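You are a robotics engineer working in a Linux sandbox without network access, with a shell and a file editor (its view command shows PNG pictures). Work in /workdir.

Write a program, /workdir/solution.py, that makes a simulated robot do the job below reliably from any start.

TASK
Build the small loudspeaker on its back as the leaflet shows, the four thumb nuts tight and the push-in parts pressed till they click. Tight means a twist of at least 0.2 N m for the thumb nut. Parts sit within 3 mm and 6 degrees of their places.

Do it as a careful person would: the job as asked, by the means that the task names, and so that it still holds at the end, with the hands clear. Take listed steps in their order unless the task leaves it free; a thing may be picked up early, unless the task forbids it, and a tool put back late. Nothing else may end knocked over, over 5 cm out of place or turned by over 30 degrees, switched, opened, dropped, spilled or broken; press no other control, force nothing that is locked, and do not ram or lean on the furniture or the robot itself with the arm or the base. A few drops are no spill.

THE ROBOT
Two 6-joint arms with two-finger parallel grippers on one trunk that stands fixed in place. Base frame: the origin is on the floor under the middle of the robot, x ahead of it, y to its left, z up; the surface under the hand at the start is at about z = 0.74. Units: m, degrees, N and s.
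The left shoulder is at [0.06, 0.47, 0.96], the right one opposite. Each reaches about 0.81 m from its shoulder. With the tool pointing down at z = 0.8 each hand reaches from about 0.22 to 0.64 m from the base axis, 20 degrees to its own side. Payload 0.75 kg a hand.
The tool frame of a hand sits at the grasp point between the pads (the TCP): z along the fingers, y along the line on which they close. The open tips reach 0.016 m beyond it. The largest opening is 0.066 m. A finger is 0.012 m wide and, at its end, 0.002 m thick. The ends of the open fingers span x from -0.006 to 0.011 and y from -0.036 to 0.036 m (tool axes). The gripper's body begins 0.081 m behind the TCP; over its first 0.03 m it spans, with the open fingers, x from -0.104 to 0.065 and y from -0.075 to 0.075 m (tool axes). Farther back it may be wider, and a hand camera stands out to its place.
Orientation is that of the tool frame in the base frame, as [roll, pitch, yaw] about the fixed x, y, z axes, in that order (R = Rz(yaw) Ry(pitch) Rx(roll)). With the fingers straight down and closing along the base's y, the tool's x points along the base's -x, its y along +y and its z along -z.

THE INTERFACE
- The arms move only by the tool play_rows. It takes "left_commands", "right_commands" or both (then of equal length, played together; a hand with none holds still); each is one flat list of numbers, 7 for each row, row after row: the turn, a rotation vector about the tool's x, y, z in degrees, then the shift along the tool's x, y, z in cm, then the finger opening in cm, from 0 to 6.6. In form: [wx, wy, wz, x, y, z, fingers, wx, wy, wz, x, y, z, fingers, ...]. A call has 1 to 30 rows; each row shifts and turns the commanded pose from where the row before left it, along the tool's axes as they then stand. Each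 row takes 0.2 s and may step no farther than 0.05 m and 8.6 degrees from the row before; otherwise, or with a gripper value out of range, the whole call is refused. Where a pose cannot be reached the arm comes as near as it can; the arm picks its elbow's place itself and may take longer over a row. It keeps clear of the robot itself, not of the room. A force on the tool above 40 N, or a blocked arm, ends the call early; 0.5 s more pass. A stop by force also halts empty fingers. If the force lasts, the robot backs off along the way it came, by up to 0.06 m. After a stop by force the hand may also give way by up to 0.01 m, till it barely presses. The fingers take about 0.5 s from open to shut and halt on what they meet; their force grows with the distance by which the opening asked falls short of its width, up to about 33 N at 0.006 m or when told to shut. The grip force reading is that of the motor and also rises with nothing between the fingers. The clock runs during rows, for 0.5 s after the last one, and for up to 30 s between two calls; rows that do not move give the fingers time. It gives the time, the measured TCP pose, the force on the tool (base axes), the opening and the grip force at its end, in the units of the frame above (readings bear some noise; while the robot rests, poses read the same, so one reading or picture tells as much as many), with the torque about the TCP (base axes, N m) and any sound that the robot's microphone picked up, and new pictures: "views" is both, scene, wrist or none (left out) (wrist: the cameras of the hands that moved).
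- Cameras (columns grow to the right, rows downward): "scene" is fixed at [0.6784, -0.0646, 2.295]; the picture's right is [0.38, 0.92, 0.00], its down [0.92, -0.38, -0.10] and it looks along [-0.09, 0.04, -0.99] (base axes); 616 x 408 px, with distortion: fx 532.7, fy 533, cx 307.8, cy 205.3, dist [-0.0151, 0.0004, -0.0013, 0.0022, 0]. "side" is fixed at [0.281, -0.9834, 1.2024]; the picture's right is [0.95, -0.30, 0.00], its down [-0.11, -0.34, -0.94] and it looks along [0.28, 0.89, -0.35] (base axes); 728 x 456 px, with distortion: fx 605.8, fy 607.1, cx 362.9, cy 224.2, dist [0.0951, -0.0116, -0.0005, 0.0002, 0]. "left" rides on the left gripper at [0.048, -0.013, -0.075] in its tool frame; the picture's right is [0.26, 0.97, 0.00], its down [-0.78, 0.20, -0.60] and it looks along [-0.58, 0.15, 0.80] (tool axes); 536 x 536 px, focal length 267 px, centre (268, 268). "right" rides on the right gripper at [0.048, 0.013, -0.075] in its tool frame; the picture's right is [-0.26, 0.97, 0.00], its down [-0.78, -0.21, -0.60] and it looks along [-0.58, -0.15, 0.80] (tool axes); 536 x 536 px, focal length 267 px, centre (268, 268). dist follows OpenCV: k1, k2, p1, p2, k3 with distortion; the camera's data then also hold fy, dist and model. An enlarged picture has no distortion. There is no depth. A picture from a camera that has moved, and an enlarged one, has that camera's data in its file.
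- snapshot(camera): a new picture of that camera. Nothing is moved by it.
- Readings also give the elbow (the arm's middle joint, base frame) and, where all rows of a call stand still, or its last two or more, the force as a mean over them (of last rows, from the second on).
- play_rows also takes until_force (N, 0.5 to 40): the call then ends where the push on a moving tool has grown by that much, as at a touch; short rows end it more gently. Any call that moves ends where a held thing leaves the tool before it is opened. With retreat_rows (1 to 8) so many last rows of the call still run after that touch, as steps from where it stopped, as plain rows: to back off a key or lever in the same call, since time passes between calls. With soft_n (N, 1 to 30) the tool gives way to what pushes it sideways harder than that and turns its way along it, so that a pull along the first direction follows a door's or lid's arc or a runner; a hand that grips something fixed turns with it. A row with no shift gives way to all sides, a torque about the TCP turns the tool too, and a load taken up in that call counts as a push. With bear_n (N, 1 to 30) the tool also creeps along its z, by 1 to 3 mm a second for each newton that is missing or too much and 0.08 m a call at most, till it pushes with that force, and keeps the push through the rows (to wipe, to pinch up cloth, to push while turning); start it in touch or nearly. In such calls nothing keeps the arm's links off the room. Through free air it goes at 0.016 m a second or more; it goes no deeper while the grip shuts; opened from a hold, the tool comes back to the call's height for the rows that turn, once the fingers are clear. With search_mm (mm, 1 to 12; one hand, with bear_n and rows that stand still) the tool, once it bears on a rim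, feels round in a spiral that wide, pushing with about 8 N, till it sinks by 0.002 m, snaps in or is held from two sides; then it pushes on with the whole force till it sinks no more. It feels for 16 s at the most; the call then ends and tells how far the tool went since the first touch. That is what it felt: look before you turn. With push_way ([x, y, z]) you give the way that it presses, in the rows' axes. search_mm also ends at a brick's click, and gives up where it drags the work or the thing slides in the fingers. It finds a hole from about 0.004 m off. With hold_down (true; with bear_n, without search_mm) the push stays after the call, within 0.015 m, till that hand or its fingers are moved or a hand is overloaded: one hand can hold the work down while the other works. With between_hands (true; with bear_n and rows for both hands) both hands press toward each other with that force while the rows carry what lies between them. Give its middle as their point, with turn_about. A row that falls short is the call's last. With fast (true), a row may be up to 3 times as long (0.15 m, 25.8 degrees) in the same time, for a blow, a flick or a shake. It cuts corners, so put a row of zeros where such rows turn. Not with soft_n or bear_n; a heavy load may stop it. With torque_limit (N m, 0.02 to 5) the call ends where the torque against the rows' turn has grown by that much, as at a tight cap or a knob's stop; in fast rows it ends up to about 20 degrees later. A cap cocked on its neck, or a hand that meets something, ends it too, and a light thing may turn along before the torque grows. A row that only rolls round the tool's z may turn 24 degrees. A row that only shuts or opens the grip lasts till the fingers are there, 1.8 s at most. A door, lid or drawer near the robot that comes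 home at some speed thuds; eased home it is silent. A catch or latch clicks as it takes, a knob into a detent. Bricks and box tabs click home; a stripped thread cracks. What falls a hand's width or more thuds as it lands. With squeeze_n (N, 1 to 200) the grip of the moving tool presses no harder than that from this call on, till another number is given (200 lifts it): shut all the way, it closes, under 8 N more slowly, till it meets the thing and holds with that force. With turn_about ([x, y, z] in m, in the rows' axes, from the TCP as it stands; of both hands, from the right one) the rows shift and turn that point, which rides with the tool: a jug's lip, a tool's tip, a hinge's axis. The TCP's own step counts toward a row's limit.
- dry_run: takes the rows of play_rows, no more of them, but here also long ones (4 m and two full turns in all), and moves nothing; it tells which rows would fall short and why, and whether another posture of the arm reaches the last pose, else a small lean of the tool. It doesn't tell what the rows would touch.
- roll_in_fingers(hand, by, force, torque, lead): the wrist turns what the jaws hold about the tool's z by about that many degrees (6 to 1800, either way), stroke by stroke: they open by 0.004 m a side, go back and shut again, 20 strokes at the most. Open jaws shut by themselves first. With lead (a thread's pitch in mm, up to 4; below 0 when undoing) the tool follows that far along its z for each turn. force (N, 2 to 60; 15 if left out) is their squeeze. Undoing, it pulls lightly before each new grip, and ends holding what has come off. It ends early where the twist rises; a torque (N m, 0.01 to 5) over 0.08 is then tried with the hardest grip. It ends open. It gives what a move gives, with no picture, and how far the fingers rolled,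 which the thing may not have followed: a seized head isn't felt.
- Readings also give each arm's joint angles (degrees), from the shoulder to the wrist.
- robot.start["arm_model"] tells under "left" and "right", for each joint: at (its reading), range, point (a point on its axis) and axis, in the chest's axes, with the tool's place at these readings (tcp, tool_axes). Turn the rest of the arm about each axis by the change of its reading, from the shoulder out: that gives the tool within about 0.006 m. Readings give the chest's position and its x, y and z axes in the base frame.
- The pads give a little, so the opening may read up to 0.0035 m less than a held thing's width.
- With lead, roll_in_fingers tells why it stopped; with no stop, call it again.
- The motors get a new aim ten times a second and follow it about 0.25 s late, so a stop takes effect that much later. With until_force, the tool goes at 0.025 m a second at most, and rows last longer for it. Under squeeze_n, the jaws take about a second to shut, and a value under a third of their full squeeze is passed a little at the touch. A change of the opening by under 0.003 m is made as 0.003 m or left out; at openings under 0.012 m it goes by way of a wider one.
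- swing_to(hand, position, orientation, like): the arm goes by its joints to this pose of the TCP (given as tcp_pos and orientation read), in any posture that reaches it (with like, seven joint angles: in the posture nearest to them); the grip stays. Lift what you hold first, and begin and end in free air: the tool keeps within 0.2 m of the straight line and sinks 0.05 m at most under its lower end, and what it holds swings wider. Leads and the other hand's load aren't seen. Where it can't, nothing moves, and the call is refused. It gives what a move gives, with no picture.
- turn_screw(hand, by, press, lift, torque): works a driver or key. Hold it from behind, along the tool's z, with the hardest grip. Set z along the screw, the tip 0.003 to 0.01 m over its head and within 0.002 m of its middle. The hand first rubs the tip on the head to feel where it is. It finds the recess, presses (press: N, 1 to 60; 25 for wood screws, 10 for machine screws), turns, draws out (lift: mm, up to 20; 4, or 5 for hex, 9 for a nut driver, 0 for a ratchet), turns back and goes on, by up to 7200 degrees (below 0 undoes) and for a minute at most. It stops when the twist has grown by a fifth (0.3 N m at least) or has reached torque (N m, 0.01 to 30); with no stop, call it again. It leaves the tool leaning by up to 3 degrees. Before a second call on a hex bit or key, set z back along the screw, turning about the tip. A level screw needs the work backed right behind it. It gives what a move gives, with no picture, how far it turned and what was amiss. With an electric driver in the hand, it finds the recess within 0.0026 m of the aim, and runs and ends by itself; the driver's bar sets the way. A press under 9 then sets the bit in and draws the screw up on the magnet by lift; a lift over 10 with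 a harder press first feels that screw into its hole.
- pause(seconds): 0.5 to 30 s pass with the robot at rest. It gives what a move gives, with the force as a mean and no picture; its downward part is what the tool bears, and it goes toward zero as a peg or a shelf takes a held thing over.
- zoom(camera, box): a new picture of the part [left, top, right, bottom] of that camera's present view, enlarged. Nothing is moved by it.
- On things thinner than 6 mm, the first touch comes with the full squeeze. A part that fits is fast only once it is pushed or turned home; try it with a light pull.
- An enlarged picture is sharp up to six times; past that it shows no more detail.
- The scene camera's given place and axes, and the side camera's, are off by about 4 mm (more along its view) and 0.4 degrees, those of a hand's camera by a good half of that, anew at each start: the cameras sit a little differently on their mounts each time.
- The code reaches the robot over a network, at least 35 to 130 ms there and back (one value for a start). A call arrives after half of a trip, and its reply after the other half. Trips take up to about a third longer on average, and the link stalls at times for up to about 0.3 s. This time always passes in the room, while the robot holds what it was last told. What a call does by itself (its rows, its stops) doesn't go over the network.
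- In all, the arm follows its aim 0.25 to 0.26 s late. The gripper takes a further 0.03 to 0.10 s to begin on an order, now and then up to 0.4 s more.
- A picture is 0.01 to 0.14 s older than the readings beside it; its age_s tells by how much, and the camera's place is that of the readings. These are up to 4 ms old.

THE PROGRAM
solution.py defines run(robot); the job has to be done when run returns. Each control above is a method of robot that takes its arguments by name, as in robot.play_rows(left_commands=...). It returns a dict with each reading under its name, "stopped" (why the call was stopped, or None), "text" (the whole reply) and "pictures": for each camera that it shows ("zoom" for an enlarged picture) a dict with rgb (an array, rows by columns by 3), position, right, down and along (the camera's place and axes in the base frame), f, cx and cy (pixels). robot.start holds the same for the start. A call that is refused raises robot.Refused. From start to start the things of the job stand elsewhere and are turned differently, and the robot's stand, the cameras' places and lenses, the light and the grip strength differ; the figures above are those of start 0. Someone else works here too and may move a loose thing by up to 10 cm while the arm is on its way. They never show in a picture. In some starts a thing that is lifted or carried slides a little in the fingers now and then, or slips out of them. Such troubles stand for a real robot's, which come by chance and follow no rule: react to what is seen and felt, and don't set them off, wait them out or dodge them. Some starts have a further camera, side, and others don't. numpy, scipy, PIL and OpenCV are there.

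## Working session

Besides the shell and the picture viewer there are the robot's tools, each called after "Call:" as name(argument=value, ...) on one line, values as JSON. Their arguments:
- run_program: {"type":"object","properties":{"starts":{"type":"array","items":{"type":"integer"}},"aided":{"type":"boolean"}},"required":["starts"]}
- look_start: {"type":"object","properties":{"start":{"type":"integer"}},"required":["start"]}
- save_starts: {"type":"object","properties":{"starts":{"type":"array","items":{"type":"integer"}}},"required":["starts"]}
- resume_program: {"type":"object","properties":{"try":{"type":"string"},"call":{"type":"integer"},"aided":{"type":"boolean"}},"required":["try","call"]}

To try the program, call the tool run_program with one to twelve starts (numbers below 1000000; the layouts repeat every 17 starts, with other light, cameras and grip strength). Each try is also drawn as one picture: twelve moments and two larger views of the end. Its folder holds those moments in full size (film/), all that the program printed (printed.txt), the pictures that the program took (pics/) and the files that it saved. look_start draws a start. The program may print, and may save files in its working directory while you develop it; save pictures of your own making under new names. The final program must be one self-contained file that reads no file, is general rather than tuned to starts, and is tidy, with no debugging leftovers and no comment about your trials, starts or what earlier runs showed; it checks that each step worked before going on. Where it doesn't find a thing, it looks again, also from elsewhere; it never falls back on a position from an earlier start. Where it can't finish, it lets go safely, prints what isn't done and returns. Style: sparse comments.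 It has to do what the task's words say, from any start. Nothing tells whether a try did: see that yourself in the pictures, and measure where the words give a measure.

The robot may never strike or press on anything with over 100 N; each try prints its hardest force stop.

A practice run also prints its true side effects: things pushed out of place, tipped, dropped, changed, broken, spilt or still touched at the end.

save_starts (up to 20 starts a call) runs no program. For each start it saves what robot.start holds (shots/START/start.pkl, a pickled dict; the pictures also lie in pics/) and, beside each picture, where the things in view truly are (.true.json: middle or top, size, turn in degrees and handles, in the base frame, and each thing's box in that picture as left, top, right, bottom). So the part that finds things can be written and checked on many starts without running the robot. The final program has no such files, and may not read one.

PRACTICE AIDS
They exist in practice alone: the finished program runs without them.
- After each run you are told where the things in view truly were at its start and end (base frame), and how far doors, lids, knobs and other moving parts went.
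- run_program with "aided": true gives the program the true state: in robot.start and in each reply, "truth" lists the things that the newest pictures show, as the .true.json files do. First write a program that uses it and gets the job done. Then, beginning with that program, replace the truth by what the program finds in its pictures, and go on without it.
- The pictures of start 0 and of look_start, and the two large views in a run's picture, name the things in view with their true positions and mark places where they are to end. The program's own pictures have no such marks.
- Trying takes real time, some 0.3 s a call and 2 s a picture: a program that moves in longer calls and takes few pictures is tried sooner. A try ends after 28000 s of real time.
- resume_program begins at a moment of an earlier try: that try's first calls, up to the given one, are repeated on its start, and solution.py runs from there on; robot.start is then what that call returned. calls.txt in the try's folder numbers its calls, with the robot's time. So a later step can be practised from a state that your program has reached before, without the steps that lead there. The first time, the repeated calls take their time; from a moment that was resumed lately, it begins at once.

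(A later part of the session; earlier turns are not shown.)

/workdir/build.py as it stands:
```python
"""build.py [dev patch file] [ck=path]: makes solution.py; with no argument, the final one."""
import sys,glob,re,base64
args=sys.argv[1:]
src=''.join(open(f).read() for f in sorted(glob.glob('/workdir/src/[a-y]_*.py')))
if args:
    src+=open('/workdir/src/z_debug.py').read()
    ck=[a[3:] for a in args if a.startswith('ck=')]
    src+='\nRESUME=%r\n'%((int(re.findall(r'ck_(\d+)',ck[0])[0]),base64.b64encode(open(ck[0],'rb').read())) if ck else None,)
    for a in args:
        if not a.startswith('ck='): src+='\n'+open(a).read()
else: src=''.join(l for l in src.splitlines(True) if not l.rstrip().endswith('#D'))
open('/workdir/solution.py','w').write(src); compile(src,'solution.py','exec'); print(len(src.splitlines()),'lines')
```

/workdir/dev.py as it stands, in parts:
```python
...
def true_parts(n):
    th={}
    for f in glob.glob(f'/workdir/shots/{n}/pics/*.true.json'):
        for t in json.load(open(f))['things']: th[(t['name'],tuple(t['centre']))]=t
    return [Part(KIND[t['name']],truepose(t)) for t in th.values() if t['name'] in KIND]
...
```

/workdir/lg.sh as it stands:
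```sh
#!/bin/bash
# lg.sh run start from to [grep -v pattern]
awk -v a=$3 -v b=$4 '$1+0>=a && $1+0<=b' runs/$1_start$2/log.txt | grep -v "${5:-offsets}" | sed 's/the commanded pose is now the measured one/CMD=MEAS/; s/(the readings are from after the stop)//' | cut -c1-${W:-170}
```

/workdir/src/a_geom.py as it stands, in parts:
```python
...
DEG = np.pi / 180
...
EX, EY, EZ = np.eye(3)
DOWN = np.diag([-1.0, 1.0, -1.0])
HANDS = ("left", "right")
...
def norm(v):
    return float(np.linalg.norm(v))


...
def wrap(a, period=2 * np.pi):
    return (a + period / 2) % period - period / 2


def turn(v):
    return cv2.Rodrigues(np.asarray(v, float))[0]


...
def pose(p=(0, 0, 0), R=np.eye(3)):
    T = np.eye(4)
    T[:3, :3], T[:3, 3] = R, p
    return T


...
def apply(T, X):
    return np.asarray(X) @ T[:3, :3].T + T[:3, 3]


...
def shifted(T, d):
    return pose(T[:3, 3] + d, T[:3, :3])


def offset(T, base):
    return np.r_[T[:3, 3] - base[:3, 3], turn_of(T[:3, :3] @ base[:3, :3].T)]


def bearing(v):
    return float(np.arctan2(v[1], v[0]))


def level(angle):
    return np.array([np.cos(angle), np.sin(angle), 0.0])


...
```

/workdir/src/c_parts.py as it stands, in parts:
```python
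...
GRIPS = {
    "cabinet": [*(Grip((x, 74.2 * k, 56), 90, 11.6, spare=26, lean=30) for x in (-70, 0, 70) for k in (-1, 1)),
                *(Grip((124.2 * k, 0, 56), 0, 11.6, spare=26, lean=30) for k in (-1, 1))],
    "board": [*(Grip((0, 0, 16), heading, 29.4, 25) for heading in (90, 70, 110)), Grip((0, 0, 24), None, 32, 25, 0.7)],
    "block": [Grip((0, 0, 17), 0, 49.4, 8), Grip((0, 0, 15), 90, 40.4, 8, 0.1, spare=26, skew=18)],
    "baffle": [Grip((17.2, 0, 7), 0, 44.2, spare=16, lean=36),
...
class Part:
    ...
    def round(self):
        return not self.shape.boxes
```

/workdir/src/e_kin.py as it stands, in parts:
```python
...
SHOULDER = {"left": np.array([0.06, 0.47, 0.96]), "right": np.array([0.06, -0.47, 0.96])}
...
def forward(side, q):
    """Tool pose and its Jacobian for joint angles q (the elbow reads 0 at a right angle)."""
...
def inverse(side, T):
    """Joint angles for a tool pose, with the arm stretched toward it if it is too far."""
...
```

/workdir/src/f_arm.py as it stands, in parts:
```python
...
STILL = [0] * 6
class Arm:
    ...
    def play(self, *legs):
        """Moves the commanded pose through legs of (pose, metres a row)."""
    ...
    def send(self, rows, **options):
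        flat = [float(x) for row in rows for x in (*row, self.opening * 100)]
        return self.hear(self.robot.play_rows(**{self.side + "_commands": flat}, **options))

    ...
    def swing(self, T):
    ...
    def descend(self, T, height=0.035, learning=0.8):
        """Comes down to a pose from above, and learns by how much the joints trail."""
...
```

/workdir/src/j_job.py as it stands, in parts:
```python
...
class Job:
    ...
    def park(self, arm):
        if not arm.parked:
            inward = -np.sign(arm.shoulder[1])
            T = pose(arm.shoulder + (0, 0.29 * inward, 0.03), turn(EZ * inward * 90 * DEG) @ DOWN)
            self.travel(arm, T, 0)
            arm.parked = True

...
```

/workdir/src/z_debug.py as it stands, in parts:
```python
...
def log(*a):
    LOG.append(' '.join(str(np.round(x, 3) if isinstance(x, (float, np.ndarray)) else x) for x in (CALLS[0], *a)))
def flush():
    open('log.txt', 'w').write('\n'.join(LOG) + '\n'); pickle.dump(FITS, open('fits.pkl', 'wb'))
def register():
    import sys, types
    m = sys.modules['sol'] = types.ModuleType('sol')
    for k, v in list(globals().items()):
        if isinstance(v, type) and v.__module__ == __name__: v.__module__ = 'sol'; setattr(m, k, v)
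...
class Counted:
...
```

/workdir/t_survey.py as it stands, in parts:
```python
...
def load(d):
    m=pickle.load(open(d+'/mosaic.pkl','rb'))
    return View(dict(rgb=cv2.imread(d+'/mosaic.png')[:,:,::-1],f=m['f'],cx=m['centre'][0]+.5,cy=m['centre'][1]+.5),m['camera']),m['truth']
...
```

View /tmp/m.png

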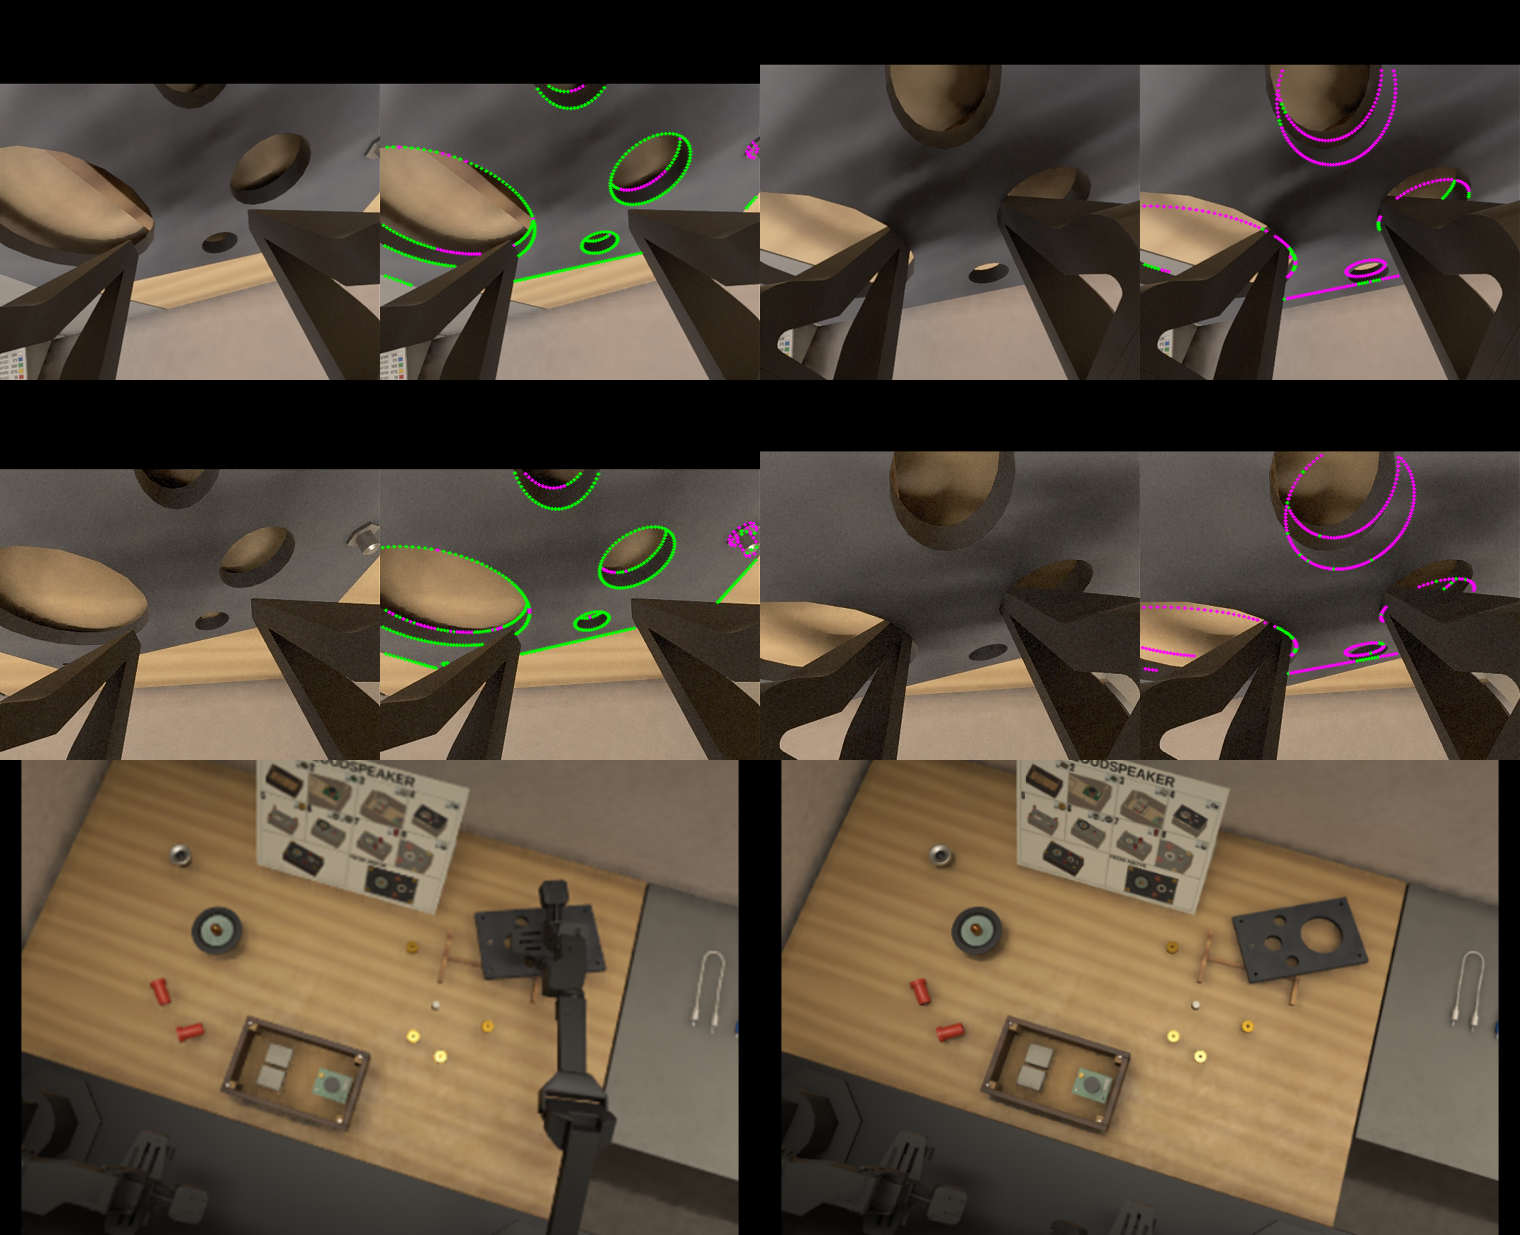

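```bash
cd /workdir; cat > /tmp/q.py <<'E'
exec(open('/workdir/dev.py').read())
ims=[]
for n in range(17):
    P=true_parts(n); b=[p for p in P if p.kind=='baffle'][0]
    th=[t for f in glob.glob(f'/workdir/shots/{n}/pics/*.true.json') for t in json.load(open(f))['things']]
    tb=[t for t in th if t['name']=='speaker baffle'][0]
    w=apply(b.pose,GRIPS['baffle'][0].point); s=min(HANDS,key=lambda h:norm((w-SHOULDER[h])[:2]))
    d=(w-SHOULDER[s])[:2]
    print(n,s,'web',w[:2],'r %.3f'%norm(d),'axis vs radial %.0f'%(wrap(bearing(b.pose[:3,0])-bearing(d))/DEG),'tilt',tb['tilt'],tb['foot_top_z'], [ '%.2f'%norm((apply(b.pose,g.point)-SHOULDER[s])[:2]) for g in GRIPS['baffle'][1:]])
print(set(t['name'] for t in th))
E
python3 /tmp/q.py; grep -h "RELAY baffle\|GRIP baffle\|INSTALL baffle" runs/02[01]*/log.txt | cut -c1-100 | head -70
```

```text
0 right web [ 0.66 -0.33] r 0.612 axis vs radial -162 tilt 2 [0.74, 0.772] ['0.62', '0.64', '0.66', '0.70', '0.58', '0.63', '0.53', '0.74']
1 right web [ 0.75 -0.41] r 0.693 axis vs radial 149 tilt 6 [0.74, 0.785] ['0.72', '0.69', '0.78', '0.72', '0.72', '0.65', '0.62', '0.81']
2 right web [ 0.67 -0.29] r 0.638 axis vs radial 135 tilt 5 [0.744, 0.787] ['0.67', '0.63', '0.73', '0.65', '0.68', '0.58', '0.58', '0.74']
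3 right web [ 0.58 -0.33] r 0.539 axis vs radial 26 tilt 3 [0.74, 0.778] ['0.54', '0.51', '0.51', '0.45', '0.59', '0.52', '0.62', '0.43']
4 right web [ 0.59 -0.57] r 0.543 axis vs radial 156 tilt 0 [0.74, 0.763] ['0.57', '0.54', '0.63', '0.59', '0.57', '0.51', '0.47', '0.66']
5 right web [ 0.66 -0.4 ] r 0.599 axis vs radial -14 tilt 8 [0.74, 0.786] ['0.58', '0.59', '0.52', '0.55', '0.60', '0.63', '0.68', '0.47']
6 right web [ 0.72 -0.44] r 0.659 axis vs radial -46 tilt 4 [0.74, 0.783] ['0.63', '0.67', '0.57', '0.66', '0.62', '0.72', '0.72', '0.58']
7 right web [ 0.53 -0.48] r 0.475 axis vs radial -16 tilt 0 [0.754, 0.778] ['0.45', '0.47', '0.39', '0.43', '0.47', '0.51', '0.56', '0.35']
8 right web [ 0.57 -0.27] r 0.549 axis vs radial 141 tilt 8 [0.74, 0.789] ['0.58', '0.54', '0.64', '0.57', '0.59', '0.50', '0.48', '0.66']
9 right web [ 0.7  -0.44] r 0.641 axis vs radial 67 tilt 3 [0.745, 0.785] ['0.67', '0.60', '0.68', '0.56', '0.71', '0.58', '0.68', '0.60']
10 right web [ 0.57 -0.37] r 0.521 axis vs radial 110 tilt 5 [0.74, 0.788] ['0.56', '0.49', '0.60', '0.49', '0.59', '0.45', '0.50', '0.58']
11 right web [ 0.72 -0.34] r 0.676 axis vs radial 100 tilt 8 [0.74, 0.786] ['0.71', '0.65', '0.75', '0.63', '0.75', '0.60', '0.67', '0.71']
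12 right web [ 0.61 -0.45] r 0.552 axis vs radial 30 tilt 5 [0.74, 0.79] ['0.56', '0.52', '0.53', '0.46', '0.60', '0.53', '0.63', '0.44']
13 right web [ 0.67 -0.38] r 0.615 axis vs radial -113 tilt 6 [0.74, 0.792] ['0.59', '0.65', '0.59', '0.70', '0.54', '0.68', '0.59', '0.68']
14 right web [ 0.56 -0.36] r 0.517 axis vs radial -2 tilt 4 [0.74, 0.779] ['0.50', '0.51', '0.45', '0.46', '0.53', '0.54', '0.60', '0.39']
15 right web [ 0.78 -0.4 ] r 0.721 axis vs radial 22 tilt 4 [0.74, 0.781] ['0.72', '0.70', '0.69', '0.64', '0.76', '0.71', '0.80', '0.60']
16 right web [ 0.62 -0.44] r 0.564 axis vs radial -144 tilt 5 [0.74, 0.788] ['0.56', '0.59', '0.59', '0.65', '0.51', '0.60', '0.50', '0.67']
{'speaker baffle', 'level knob', 'bass vent', 'damping block', 'crossover board', 'tweeter', 'baffle rest', 'thumb nut', 'woofer', 'speaker cabinet'}
270 RELAY baffle right tilt -35.0 pen 0.0 [ 0.688 -0.294  0.751] [ 0.515 -0.26   0.74 ] [ 0. -0.  1.
278 GRIP baffle gap 46.2 width 44.2
290 INSTALL baffle right [ 0.518 -0.259  0.74 ]
297 GRIP baffle gap 43.2 width 44.2
219 INSTALL baffle right [ 0.566 -0.345  0.748]
227 GRIP baffle gap 43.2 width 44.2
212 INSTALL baffle right [ 0.614 -0.57   0.743]
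220 GRIP baffle gap 43.2 width 44.2
233 INSTALL baffle right [ 0.606 -0.568  0.744]
239 GRIP baffle gap 43.2 width 44.2
283 INSTALL baffle right [ 0.606 -0.568  0.745]
289 GRIP baffle gap 43.2 width 44.2
241 INSTALL baffle right [ 0.639 -0.395  0.75 ]
251 GRIP baffle gap 43.2 width 44.2
276 INSTALL baffle right [ 0.641 -0.397  0.75 ]
283 GRIP baffle gap 43.2 width 44.2
307 RELAY baffle right tilt 10.0 pen 1 [ 0.647 -0.397  0.75 ] [ 0.53  -0.365  0.74 ] [-0.  0.  1.]
314 GRIP baffle gap 36.3 width 35.8
324 INSTALL baffle right [ 0.541 -0.364  0.74 ]
330 GRIP baffle gap 43.2 width 44.2
181 RELAY baffle right tilt 35.0 pen 0.0 [ 0.705 -0.427  0.749] [ 0.545 -0.425  0.74 ] [-0.  0.  1.]
189 GRIP baffle gap 45.8 width 44.2
201 INSTALL baffle right [ 0.553 -0.427  0.74 ]
218 INSTALL baffle right [ 0.554 -0.428  0.75 ]
224 GRIP baffle gap 43.0 width 44.2
270 INSTALL baffle right [ 0.553 -0.429  0.749]
276 GRIP baffle gap 43.0 width 44.2
206 INSTALL baffle right [ 0.524 -0.471  0.753]
214 GRIP baffle gap 43.0 width 44.2
173 RELAY baffle right tilt -28.0 pen 0.0 [ 0.693 -0.465  0.748] [ 0.38 -0.2   0.74] [0. 0. 1.]
181 GRIP baffle gap 44.6 width 44.2
198 RELAY baffle right tilt -20.0 pen 0.0 [ 0.673 -0.462  0.749] [ 0.335 -0.305  0.74 ] [-0.  0.  1.
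204 GRIP baffle gap 43.2 width 44.2
232 RELAY baffle right tilt -20.0 pen 0.0 [ 0.673 -0.462  0.751] [ 0.455 -0.2    0.74 ] [0. 0. 1.]
238 GRIP baffle gap 43.6 width 44.2
249 RELAY baffle right tilt 28.0 pen 0.0 [ 0.459 -0.194  0.74 ] [0.5   0.025 0.74 ] [ 0. -0.  1.]
256 GRIP baffle gap 43.6 width 44.2
267 RELAY baffle left tilt 28.0 pen 0.0 [0.511 0.039 0.74 ] [0.515 0.235 0.74 ] [-0.  0.  1.]
294 RELAY baffle left tilt 20.0 pen 0.0 [0.494 0.029 0.746] [0.485 0.235 0.74 ] [0. 0. 1.]
209 INSTALL baffle right [ 0.583 -0.377  0.748]
217 GRIP baffle gap 42.9 width 44.2
205 RELAY baffle right tilt -35.0 pen 0.0 [ 0.725 -0.36   0.749] [ 0.395 -0.365  0.74 ] [0. 0. 1.]
215 GRIP baffle gap 45.0 width 44.2
```

```bash
cd /workdir; W=150 ./lg.sh 021 38 190 212 "offsets\|cand \|found [^b]\|descend"; echo; W=150 ./lg.sh 021 43 162 173 "offsets\|cand \|found [^b]\|descend"
```

```text
190 call l 236.7 [611.9 351.7 791.5] 49.6 [1.8, 0.2, -6.6] -0.04 51.2
191 fit 56 block q 0.81 n 185 [1.1 1.3 -1.6] [1.6 -1.1 0.1]
191 hold block [-0.5 -0.  22.7] [ 0.041  0.001 -0.999]
192 call l 238.1 [616.5 350.7 860.2] 49.6 [0.5, 1.1, -6.5] 0.01 51.7
193 call l 241.3 [322.6 101.1 849.3] 49.6 [7.9, -11.2, -2.6] 0.04 -131.2
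194 fit 57 block q 0.55 n 183 [-0.9 0.1 -2.3] [0.5 0.2 -0.3]
194 fit 58 block q 0.75 n 180 [-1.5 -0.0 -5.1] [-0.7 -0.5 0.1]
194 SLID
194 hold block [-0.3  0.1 26.2] [-0.002 -0.003 -1.   ]
194 fit 59 cabinet q 0.69 n 435 [1.6 -0.5 0.1] [-0.1 -0.1 0.1]
194 ALIGN block 0 [-2.8 4.4 63.5] [1.9 -1.0 0.0]
194 TRUTH block [0.327, 0.109, 0.837] 86.0 5 [0.823, 0.851]
195 call l 244.3 [327.7  96.3 787.5] 49.6 [1.6, -1.8, 4.2] -0.13 -133.2
196 fit 60 block q 0.76 n 151 [0.0 0.1 0.4] [-0.2 -0.2 -0.2]
196 hold block [-0.3 -0.  25.8] [-0.006 -0.007 -1.   ]
196 fit 61 cabinet q 0.77 n 385 [1.2 -0.3 -0.1] [0.1 -0.2 -0.0]
196 ALIGN block 1 [0.5 -1.7 1.2] [-0.6 -0.2 -0.2]
196 TRUTH block [0.331, 0.103, 0.775] 86.0 4 [0.761, 0.788]
197 call l 247.3 [328.5  95.6 786.9] 49.6 [2.6, -1.6, 4.8] -0.1 -132.5
198 fit 62 block q 0.71 n 151 [-0.0 0.1 0.3] [-0.1 -0.3 -0.1]
198 fit 63 block q 0.72 n 151 [0.0 0.2 0.6] [0.1 -0.3 -0.2]
198 hold block [-0.4 -0.  25.9] [-0.007 -0.005 -1.   ]
198 fit 64 cabinet q 0.77 n 388 [0.8 -0.3 -0.1] [0.1 -0.1 -0.0]
198 ALIGN block 2 [1.5 -1.5 1.0] [0.5 -0.3 0.1]
198 TRUTH block [0.332, 0.103, 0.775] 86.0 4 [0.761, 0.789]
199 call l 250.3 [328.4  97.2 785.8] 49.6 [1.6, -2.7, 3.7] -0.1 -133.1
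200 fit 65 block q 0.74 n 177 [-0.3 0.2 -0.3] [-0.2 -0.3 -0.0]
200 fit 66 block q 0.73 n 177 [-0.3 0.0 -0.5] [-0.7 -0.3 0.2]
200 hold block [-0.6 -0.1 26.5] [-0.008 -0.006 -1.   ]
200 fit 67 cabinet q 0.77 n 382 [0.7 -0.2 -0.3] [0.0 -0.1 -0.0]
200 ALIGN block 3 [1.0 -0.5 -1.6] [0.1 -0.1 0.1]
200 TRUTH block [0.332, 0.104, 0.773] 86.0 4 [0.759, 0.786]
201 call l 253.4 [326.   94.2 786.6] 49.6 [0.9, -1.5, 4.2] -0.04 -133.3
202 fit 68 block q 0.72 n 155 [-0.2 0.2 0.3] [-0.0 -0.2 -0.2]
202 fit 69 block q 0.71 n 155 [-0.1 0.2 0.6] [0.1 -0.2 -0.3]
202 hold block [-0.5 -0.1 25.8] [-0.007 -0.004 -1.   ]
202 fit 70 cabinet q 0.73 n 384 [0.7 -0.3 -0.2] [0.0 -0.1 0.0]
202 ALIGN block 4 [-1.4 -3.5 0.3] [-0.1 0.4 -0.1]
202 TRUTH block [0.329, 0.101, 0.774] 86.0 3 [0.761, 0.787]
203 call l 256.4 [329.   96.5 786. ] 49.6 [1.9, -1.4, 3.6] -0.1 -132.9
204 fit 71 block q 0.79 n 175 [-0.4 0.2 -0.4] [-0.2 -0.1 -0.1]
204 hold block [-0.8 -0.1 26.6] [-0.005 -0.007 -1.   ]
204 fit 72 cabinet q 0.77 n 385 [0.5 -0.1 -0.1] [0.0 -0.1 -0.0]
204 ALIGN block 5 [1.4 -1.0 -1.1] [-0.1 0.1 0.3]
204 TRUTH block [0.332, 0.103, 0.773] 86.0 4 [0.76, 0.787]
205 call l 259.4 [328.4  97.2 785.4] 49.6 [0.0, 1.5, 4.0] -0.08 -132.8
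206 fit 73 block q 0.7 n 149 [-0.2 0.2 0.3] [-0.0 -0.2 -0.1]
206 fit 74 block q 0.69 n 176 [1.8 0.3 1.5] [1.1 -3.0 -0.8]
206 hold block [-0.5 -0.  25.9] [-0.006 -0.004 -1.   ]
206 fit 75 cabinet q 0.76 n 383 [0.5 -0.4 -0.1] [0.1 -0.1 0.0]
206 ALIGN block 6 [1.1 -0.2 -0.6] [0.6 0.0 -0.0]
206 TRUTH block [0.332, 0.104, 0.773] 86.0 4 [0.76, 0.787]
207 call l 262.5 [328.4  96.2 786.1] 49.6 [1.6, -0.9, 3.9] -0.03 -133.1
208 call l 264.1 [328.5  96.5 777.1] 49.6 [-2.5, 4.3, 12.5] -0.06 -133.1
208 ENTERED block 0.393 rim 5.5
208 SUNK block 0.393
209 call l 265.1 [328.4  96.2 772.3] 65.6 [1.2, 0.4, 4.4] -0.07 -133.1
210 call l 266.0 [321.9 103.1 793.4] 65.6 [0.6, -0.8, -6.1] -0.01 -132.9
211 call l 266.8 [321.9 103.  800. ] 65.6 [-0.4, 0.6, -7.3] 0.02 -132.9
212 fit 76 cabinet q 0.76 n 472 [0.5 0.0 0.2] [0.1 -0.2 0.0]
212 fit 77 block q 0.75 n 125 [0.7 -1.2 -0.8] [-0.6 -4.4 0.1]
212 SEATED block 0.754 [0.7 -1.2 -0.8] [-0.6 -4.4 0.1]
212 TRUTH block [0.331, 0.104, 0.765] 86.0 9 [0.75, 0.78]
212 TRUTH cabinet [0.302, 0.057, 0.785] -94.0 0 [0.74, 0.831]
212 CHECKPOINT baffle
212 INSTALL baffle right [ 0.614 -0.57   0.743]

162 fit 71 block q 0.82 n 183 [0.0 0.4 -0.9] [0.7 0.5 -0.0]
162 hold block [ 3.7  0.3 24.5] [-0.01  -0.007 -1.   ]
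162 fit 72 cabinet q 0.67 n 362 [-0.0 0.2 -0.3] [0.0 -0.2 0.1]
162 ALIGN block 2 [-0.5 1.0 -2.0] [0.6 2.9 0.1]
162 TRUTH block [0.282, -0.012, 0.771] 93.0 3 [0.757, 0.784]
163 call l 210.2 [285.4 -13.1 785.3] 49.7 [2.4, -3.1, 4.1] -0.03 66.6
164 fit 73 block q 0.75 n 155 [0.1 0.3 -0.5] [0.0 -0.5 -0.1]
164 hold block [ 3.6  0.2 24.1] [ 0.007  0.005 -1.   ]
164 fit 74 cabinet q 0.81 n 360 [-0.1 0.5 0.2] [-0.0 0.4 0.1]
164 ALIGN block 3 [0.2 -1.7 1.2] [-0.8 -1.6 -0.1]
164 TRUTH block [0.282, -0.014, 0.774] 93.0 1 [0.762, 0.786]
165 call l 212.9 [286.6 -11.7 784.3] 49.7 [1.9, -1.2, 3.8] -0.04 65.6
166 fit 75 block q 0.82 n 154 [0.1 0.3 -0.5] [0.2 -0.3 -0.1]
166 hold block [ 3.6  0.2 24.1] [ 0.004  0.002 -1.   ]
166 fit 76 cabinet q 0.73 n 360 [0.0 0.1 -0.1] [0.0 -0.2 0.1]
166 ALIGN block 4 [0.8 0.6 0.6] [-0.0 0.6 0.0]
166 TRUTH block [0.283, -0.012, 0.773] 93.0 1 [0.76, 0.785]
167 call l 215.9 [285.  -12.5 784.3] 49.7 [1.5, -2.9, 4.7] -0.04 66.2
168 fit 77 block q 0.75 n 154 [0.0 0.2 -0.5] [0.0 -0.0 -0.0]
168 fit 78 block q 0.78 n 155 [0.1 0.4 -0.7] [0.7 0.1 0.1]
168 hold block [ 3.7  0.1 24.1] [-0.001  0.004 -1.   ]
168 fit 79 cabinet q 0.83 n 352 [-0.2 0.5 0.2] [-0.0 0.4 0.1]
168 ALIGN block 5 [-0.5 -0.6 0.2] [-0.0 -0.3 -0.0]
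168 TRUTH block [0.282, -0.013, 0.773] 93.0 1 [0.761, 0.785]
169 call l 218.1 [286.2 -12.8 775.7] 49.7 [1.1, -0.1, 11.9] -0.05 66.1
169 ENTERED block 1.22 rim 5.5
169 SUNK block 1.22
170 call l 220.4 [286.3 -12.9 775.8] 65.5 [0.0, 1.8, 0.0] -0.03 66.1
171 call l 221.3 [281.   -3.6 787.3] 65.5 [-0.5, 1.1, -7.1] -0.04 66.1
172 call l 222.1 [280.9  -4.5 799.8] 65.5 [-0.4, 1.3, -6.1] -0.03 66.1
173 fit 80 cabinet q 0.84 n 426 [-0.2 0.5 0.5] [-0.1 0.3 0.1]
173 fit 81 block q 0.88 n 148 [-0.2 1.0 -0.2] [1.2 4.4 -0.3]
173 SEATED block 0.883 [-0.2 1.0 -0.2] [1.2 4.4 -0.3]
173 TRUTH block [0.282, -0.011, 0.765] 92.0 9 [0.75, 0.78]
173 TRUTH cabinet [0.304, 0.039, 0.785] 93.0 0 [0.74, 0.831]
173 CHECKPOINT baffle
173 RELAY baffle right tilt -28.0 pen 0.0 [ 0.693 -0.465  0.748] [ 0.38 -0.2   0.74] [0. 0. 1.]
```

```bash
cd /workdir; W=150 ./lg.sh 021 41 245 340 "offsets\|cand \|found [^n]\|descend\|call\|fit\|hold"; echo; W=250 ./lg.sh 021 35 40 53 "offsets\|cand \|found\|descend\|fit"; grep -h "^212 call" runs/021_start43/log.txt;  W=150 ./lg.sh 021 36 198 210 "offsets\|cand \|found [^n]\|descend\|hold"
```

```text
252 RELAY nut right tilt 0.0 pen 0.0 [ 0.246 -0.14   0.74 ] [ 0.29  -0.155  0.74 ] [0. 0. 1.]
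259 GRIP nut gap 24.1 width 26.0
267 RELAY nut right tilt -10.0 pen 0.0 [ 0.291 -0.155  0.74 ] [ 0.47 -0.05  0.74] [ 0. -0.  1.]
274 GRIP nut gap 24.1 width 26.0
285 RELAY nut right tilt -20.0 pen 0.0 [ 0.47 -0.05  0.74] [ 0.5  -0.02  0.74] [-0.  0.  1.]
293 GRIP nut gap 25.7 width 26.0
303 RELAY nut left tilt 35.0 pen 0.0 [ 0.501 -0.019  0.74 ] [0.5   0.205 0.74 ] [ 0. -0.  1.]
312 GRIP nut gap 25.6 width 26.0
338 found nut [0.5   0.205 0.74 ] [0. 0. 1.] 1.32
338 found nut [ 0.535 -0.473  0.74 ] [ 0. -0.  1.] 1.29
338 found nut [ 0.522 -0.197  0.74 ] [0. 0. 1.] 1.26
338 found nut [ 0.432 -0.153  0.74 ] [0. 0. 1.] 1.19
338 INSTALL nut left [0.5   0.205 0.74 ]

40 CHECKPOINT surveyed
40 SITE [0.295 0.02  0.74 ] 90.0
40 RELAY woofer left tilt 0.0 pen 0.0 [0.357 0.126 0.74 ] [0.35  0.265 0.74 ] [-0. -0.  1.]
41 call l 49.6 [ 61.  175.2 980.3] 42.0 [1.1, -7.4, 0.6] -0.04 0.9
42 call l 51.9 [356.5 127.5 860.9] 42.0 [-7.8, 9.4, 1.5] -0.04 109.1
43 call l 53.7 [361.  123.7 841.3] 42.0 [2.9, -1.4, 4.5] -0.04 109.5
45 call l 56.0 [362.1 123.7 801.7] 42.0 [2.0, -2.0, 4.1] -0.07 109.1
46 call l 57.6 [361.9 124.  800.7] 21.5 [-2.3, 3.6, 3.7] 0.05 109.4
46 GRIP woofer gap 21.5 width 21.6
47 call l 59.2 [355.4 131.3 839.5] 21.5 [0.6, 0.4, -12.5] -0.02 109.3
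48 hold woofer [ 3.9 -0.2 59.7] [-0.004  0.005 -1.   ]
49 call l 60.8 [355.8 262.5 850.5] 21.5 [10.1, -8.7, -8.0] 0.05 95.8
50 hold woofer [ 3.8 -0.3 59.7] [-0.004  0.006 -1.   ]
51 call l 63.1 [360.8 260.9 818.7] 21.5 [2.0, -0.3, 1.5] -0.07 95.8
52 call l 66.0 [363.1 258.7 796.7] 21.5 [-1.9, 1.2, 5.6] -0.09 95.9 stops so far: 1, the hardest at 42 N stopped in row 10 (left hand): the force on the tool passed its limit at 42 N ; CMD=MEAS
52 TROUBLE the left arm was stopped ['  File "solution.py", line 1408, in put_down', '    arm.sink(0.015 + max(0, arm.pose[2, 3] - T[2, 3] - 0.012) + 0.002 * arm.weight)', '    ~~~~~~~~^^^^^^^^^^^^^^^^^^^^^^^^^^^^^^^^^^^^^^^^^^^^^^^^^^^^^^^^^^^^^^^^^
53 call l 67.7 [357.4 263.  850.9] 21.5 [-1.7, -1.1, -11.8] -0.04 95.6 stops so far: 1, the hardest at 42 N
212 call r 274.4 [ 341.8 -321.8  766.7] 43.6 [0.6, 0.2, 4.9] 0.02 -159.9 stops so far: 1, the hardest at 42 N stopped in row 7 (right hand): the force on the tool passed its limit at 42 N (the readings are from after the stop); the commanded pose is now the measured one
198 fit 44 board q 0.86 n 359 [0.5 0.9 0.2] [0.6 -0.2 -0.4]
198 fit 45 cabinet q 0.87 n 630 [-0.0 -0.0 0.5] [-0.2 0.1 -0.0]
198 ALIGN board 5 [-1.8 -1.2 -1.3] [-0.2 0.1 0.1]
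198 TRUTH board [0.297, -0.019, 0.78] -92.0 1 [0.767, 0.792]
199 call l 258.8 [296.9 -16.6 792.7] 30.0 [3.2, -3.1, 2.7] -0.05 131.8
200 fit 46 board q 0.87 n 359 [0.5 0.9 0.2] [0.6 -0.2 -0.5]
200 fit 47 cabinet q 0.87 n 616 [-0.1 -0.1 0.6] [-0.1 0.0 -0.0]
200 ALIGN board 6 [-1.6 -0.2 -0.6] [0.1 0.0 -0.1]
200 TRUTH board [0.298, -0.018, 0.78] -92.0 0 [0.768, 0.793]
201 call l 261.5 [296.6 -17.6 792.5] 30.0 [1.4, -3.5, 1.9] 0.0 132.0
202 call l 263.1 [297.2 -19.7 789.4] 30.0 [-3.0, 6.5, 14.7] -0.1 131.8
202 ENTERED board 7.501 rim 7.4
203 call l 279.8 [297.7 -19.  784.8] 29.9 [0.1, 7.8, 12.0] -0.18 131.8 the left tool went since the first touch: [0.0004, 0.0006, -0.0047]
204 call l 280.6 [297.7 -18.9 784.8] 29.9 [0.2, 0.5, 8.9] 0.0 131.9
204 SEARCHED board 2.913
204 SUNK board 2.913
205 call l 282.8 [297.7 -18.9 784.8] 29.9 [-0.3, 0.9, 11.4] -0.01 131.9
206 call l 283.6 [297.7 -18.9 784.8] 29.9 [-0.3, 1.5, 9.3] -0.01 131.9
206 BORE 2.913
207 call l 285.4 [297.9 -18.9 784.9] 49.0 [-2.4, 4.2, -0.3] 0.02 131.9
208 call l 286.4 [293.3 -10.4 799.1] 49.0 [-2.0, 1.5, -6.0] 0.04 131.9
209 call l 287.2 [293.5 -10.5 811.8] 49.0 [-1.6, 2.8, -6.3] 0.02 131.9
210 fit 48 cabinet q 0.81 n 775 [0.7 -1.4 0.5] [0.0 -0.0 0.1]
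210 fit 49 board q 0.88 n 376 [-2.0 -1.6 4.2] [-6.3 2.2 -4.7]
210 SEATED board 0.882 [-2.0 -1.6 4.2] [-6.3 2.2 -4.7]
210 TRUTH board [0.298, -0.02, 0.774] -96.0 7 [0.756, 0.791]
210 TRUTH cabinet [0.302, 0.053, 0.785] -92.0 0 [0.74, 0.831]
210 CHECKPOINT block
210 INSTALL block left [0.551 0.482 0.74 ]
```

```bash
cd /workdir; cat > x4.py <<'E'
def run(robot):
    robot = Counted(robot)
    global log_call
    log_call = lambda *a: None
    try:
        register(); job = Job(robot); arm = job.arms[0]
        job.park(job.arms[1])
        def show(tag, ref):
            d = offset(arm.reading, ref); R = turn(-EZ * bearing(ref[:3, 3] - arm.shoulder))
            log(tag, 'radial,tang,z', (R @ d[:3] * 1000).round(1), 'lead', ((inverse('left', arm.command) - inverse('left', arm.reading)) / DEG).round(2))
        for r in (0.53, 0.38):
            T = pose(arm.shoulder * (1, 1, 0) + level(-40 * DEG) * r + EZ * 0.89, turn(-EZ * 40 * DEG) @ DOWN)
            arm.swing(shifted(T, EZ * 0.04)); arm.descend(T); arm.descend(T); ref = arm.reading; show('desc', ref)
            arm.send([STILL] * 10); show('still', ref)
            for a in (0.5, 3, 12):
                arm.send([[0, 0, a * s, 0, 0, 0] for s in (1, -1, -1, 1) * 3]); show(f'wiggle {a}', ref)
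            for a in (20,):
                arm.send([[0, 0, a * s, 0, 0, 0] for s in (1, 1, 1, -1, -1, -1, -1, -1, -1, 1, 1, 1)]); show(f'long {a}', ref)
            ref = arm.reading
            for d in ((1, 0, 0), (0, 1, 0), (0, 0, 1), (-1, 0, 0), (0, -1, 0), (0, 0, -1)):
                s = turn(-EZ * 40 * DEG) @ np.array(d) * 0.002
                arm.command = shifted(arm.command, s)
                arm.send([[0, 0, 0, *(s * 100 @ arm.command[:3, :3])]] + [[0, 0, 12 * k, 0, 0, 0] for k in (1, -1, -1, 1) * 2]); show(f'step {d}', ref)
            for name, flip in (('none', (0, 0, 0, 0, 0, 0)), ('sh', (0, -2.2, 0, 0, 0, 0)), ('sh+w', (0, -2.2, 0, 0, 0.9, 0)), ('sh+e', (0, -2.2, -0.7, 0, 0.9, 0))):
                arm.descend(T); ref = arm.reading; show('desc', ref)
                arm.play((forward('left', inverse('left', arm.command) + np.radians(flip))[0] if any(flip) else shifted(arm.command, EZ * 0.02), 0.02)); show('flip ' + name, ref)
                arm.play((shifted(arm.command, EZ * 0.012), 0.012)); show('  +12', ref)
                arm.play((shifted(arm.command, EZ * 0.02), 0.012)); show('  +32', ref)
        for opts in (dict(), dict(fast=True)):
            try:
                ref = arm.reading
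                arm.send([[0, 0, 22, 0, 0, 0]] * 5, turn_about=[0.003, 0, 0], **opts); show(f'about {opts}', ref)
                arm.send([[0, 0, -22, 0, 0, 0]] * 5, turn_about=[0.003, 0, 0], **opts); show(f'back {opts}', ref)
            except robot.Refused as e: log('refused', e)
        try: arm.send([[0, 0, 22, 0, 0.1, 0]] * 2); log('shift ok')
        except robot.Refused as e: log('refused', e)
    except Exception: log(traceback.format_exc()); print(traceback.format_exc()[-300:])
    flush()
E
python3 build.py x4.py
```

```text
1774 lines
```

Call:
run_program(starts=[35,36], aided=true)

```text
start 35: the program ran to its end; ended at 123 s after 66 calls; force stops 0; side effects: none; picture: runs/022_start35/film.png
truly, at the start (base frame, m): speaker cabinet middle [0.416, -0.154, 0.785], turned -174.0 degrees; damping block middle [0.647, -0.074, 0.752], turned -49.0 degrees; damping block middle [0.563, 0.009, 0.752], turned -76.0 degrees; speaker baffle middle [0.765, -0.413, 0.763], turned 154.0 degrees; crossover board middle [0.662, 0.113, 0.752], turned 125.0 degrees; thumb nut middle [0.59, -0.542, 0.747], turned 21.0 degrees; thumb nut middle [0.437, -0.358, 0.747], turned -43.0 degrees; thumb nut middle [0.399, -0.308, 0.747], turned 98.0 degrees; thumb nut middle [0.314, -0.357, 0.747], turned 64.0 degrees; woofer middle [0.362, 0.126, 0.775], turned -42.0 degrees; tweeter middle [0.526, 0.15, 0.756], turned -110.0 degrees; bass vent middle [0.505, 0.489, 0.755], turned -136.0 degrees; bass vent middle [0.5, 0.239, 0.755], turned 34.0 degrees; level knob middle [0.403, 0.015, 0.749], turned 5.0 degrees
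truly, at the end (base frame, m): speaker cabinet middle [0.416, -0.154, 0.785], turned -174.0 degrees; damping block middle [0.647, -0.074, 0.752], turned -49.0 degrees; damping block middle [0.563, 0.009, 0.752], turned -76.0 degrees; speaker baffle middle [0.765, -0.413, 0.763], turned 154.0 degrees; crossover board middle [0.662, 0.113, 0.752], turned 125.0 degrees; thumb nut middle [0.59, -0.542, 0.747], turned 21.0 degrees; thumb nut middle [0.437, -0.358, 0.747], turned -43.0 degrees; thumb nut middle [0.399, -0.308, 0.747], turned 98.0 degrees; thumb nut middle [0.314, -0.357, 0.747], turned 64.0 degrees; woofer middle [0.362, 0.126, 0.775], turned -42.0 degrees; tweeter middle [0.526, 0.15, 0.756], turned -110.0 degrees; bass vent middle [0.505, 0.489, 0.755], turned -136.0 degrees; bass vent middle [0.5, 0.239, 0.755], turned 34.0 degrees; level knob middle [0.403, 0.015, 0.749], turned 5.0 degrees

start 36: the program ran to its end; ended at 118 s after 66 calls; force stops 0; side effects: none; picture: runs/022_start36/film.png
truly, at the start (base frame, m): speaker cabinet middle [0.553, 0.13, 0.785], turned -89.0 degrees; damping block middle [0.643, 0.482, 0.752], turned 80.0 degrees; damping block middle [0.552, 0.481, 0.752], turned -90.0 degrees; speaker baffle middle [0.685, -0.295, 0.765], turned 152.0 degrees; crossover board middle [0.762, 0.532, 0.752], turned 159.0 degrees; thumb nut middle [0.405, 0.064, 0.747], turned 64.0 degrees; thumb nut middle [0.407, -0.102, 0.747], turned 131.0 degrees; thumb nut middle [0.515, -0.053, 0.747], turned -22.0 degrees; thumb nut middle [0.372, -0.218, 0.747], turned -135.0 degrees; woofer middle [0.635, 0.373, 0.775], turned 174.0 degrees; tweeter middle [0.521, 0.338, 0.756], turned 14.0 degrees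; bass vent middle [0.47, 0.493, 0.755], turned 139.0 degrees; bass vent middle [0.427, 0.368, 0.755], turned 5.0 degrees; level knob middle [0.685, 0.154, 0.749], turned 3.0 degrees; baffle rest middle [0.651, -0.196, 0.747], turned -97.0 degrees
truly, at the end (base frame, m): speaker cabinet middle [0.553, 0.13, 0.785], turned -89.0 degrees; damping block middle [0.643, 0.482, 0.752], turned 80.0 degrees; damping block middle [0.552, 0.481, 0.752], turned -90.0 degrees; speaker baffle middle [0.685, -0.295, 0.765], turned 152.0 degrees; crossover board middle [0.762, 0.532, 0.752], turned 159.0 degrees; thumb nut middle [0.405, 0.064, 0.747], turned 64.0 degrees; thumb nut middle [0.407, -0.102, 0.747], turned 131.0 degrees; thumb nut middle [0.515, -0.053, 0.747], turned -22.0 degrees; thumb nut middle [0.372, -0.218, 0.747], turned -135.0 degrees; woofer middle [0.635, 0.373, 0.775], turned 174.0 degrees; tweeter middle [0.521, 0.338, 0.756], turned 14.0 degrees; bass vent middle [0.47, 0.493, 0.755], turned 139.0 degrees; bass vent middle [0.427, 0.368, 0.755], turned 5.0 degrees; level knob middle [0.685, 0.154, 0.749], turned 3.0 degrees
```

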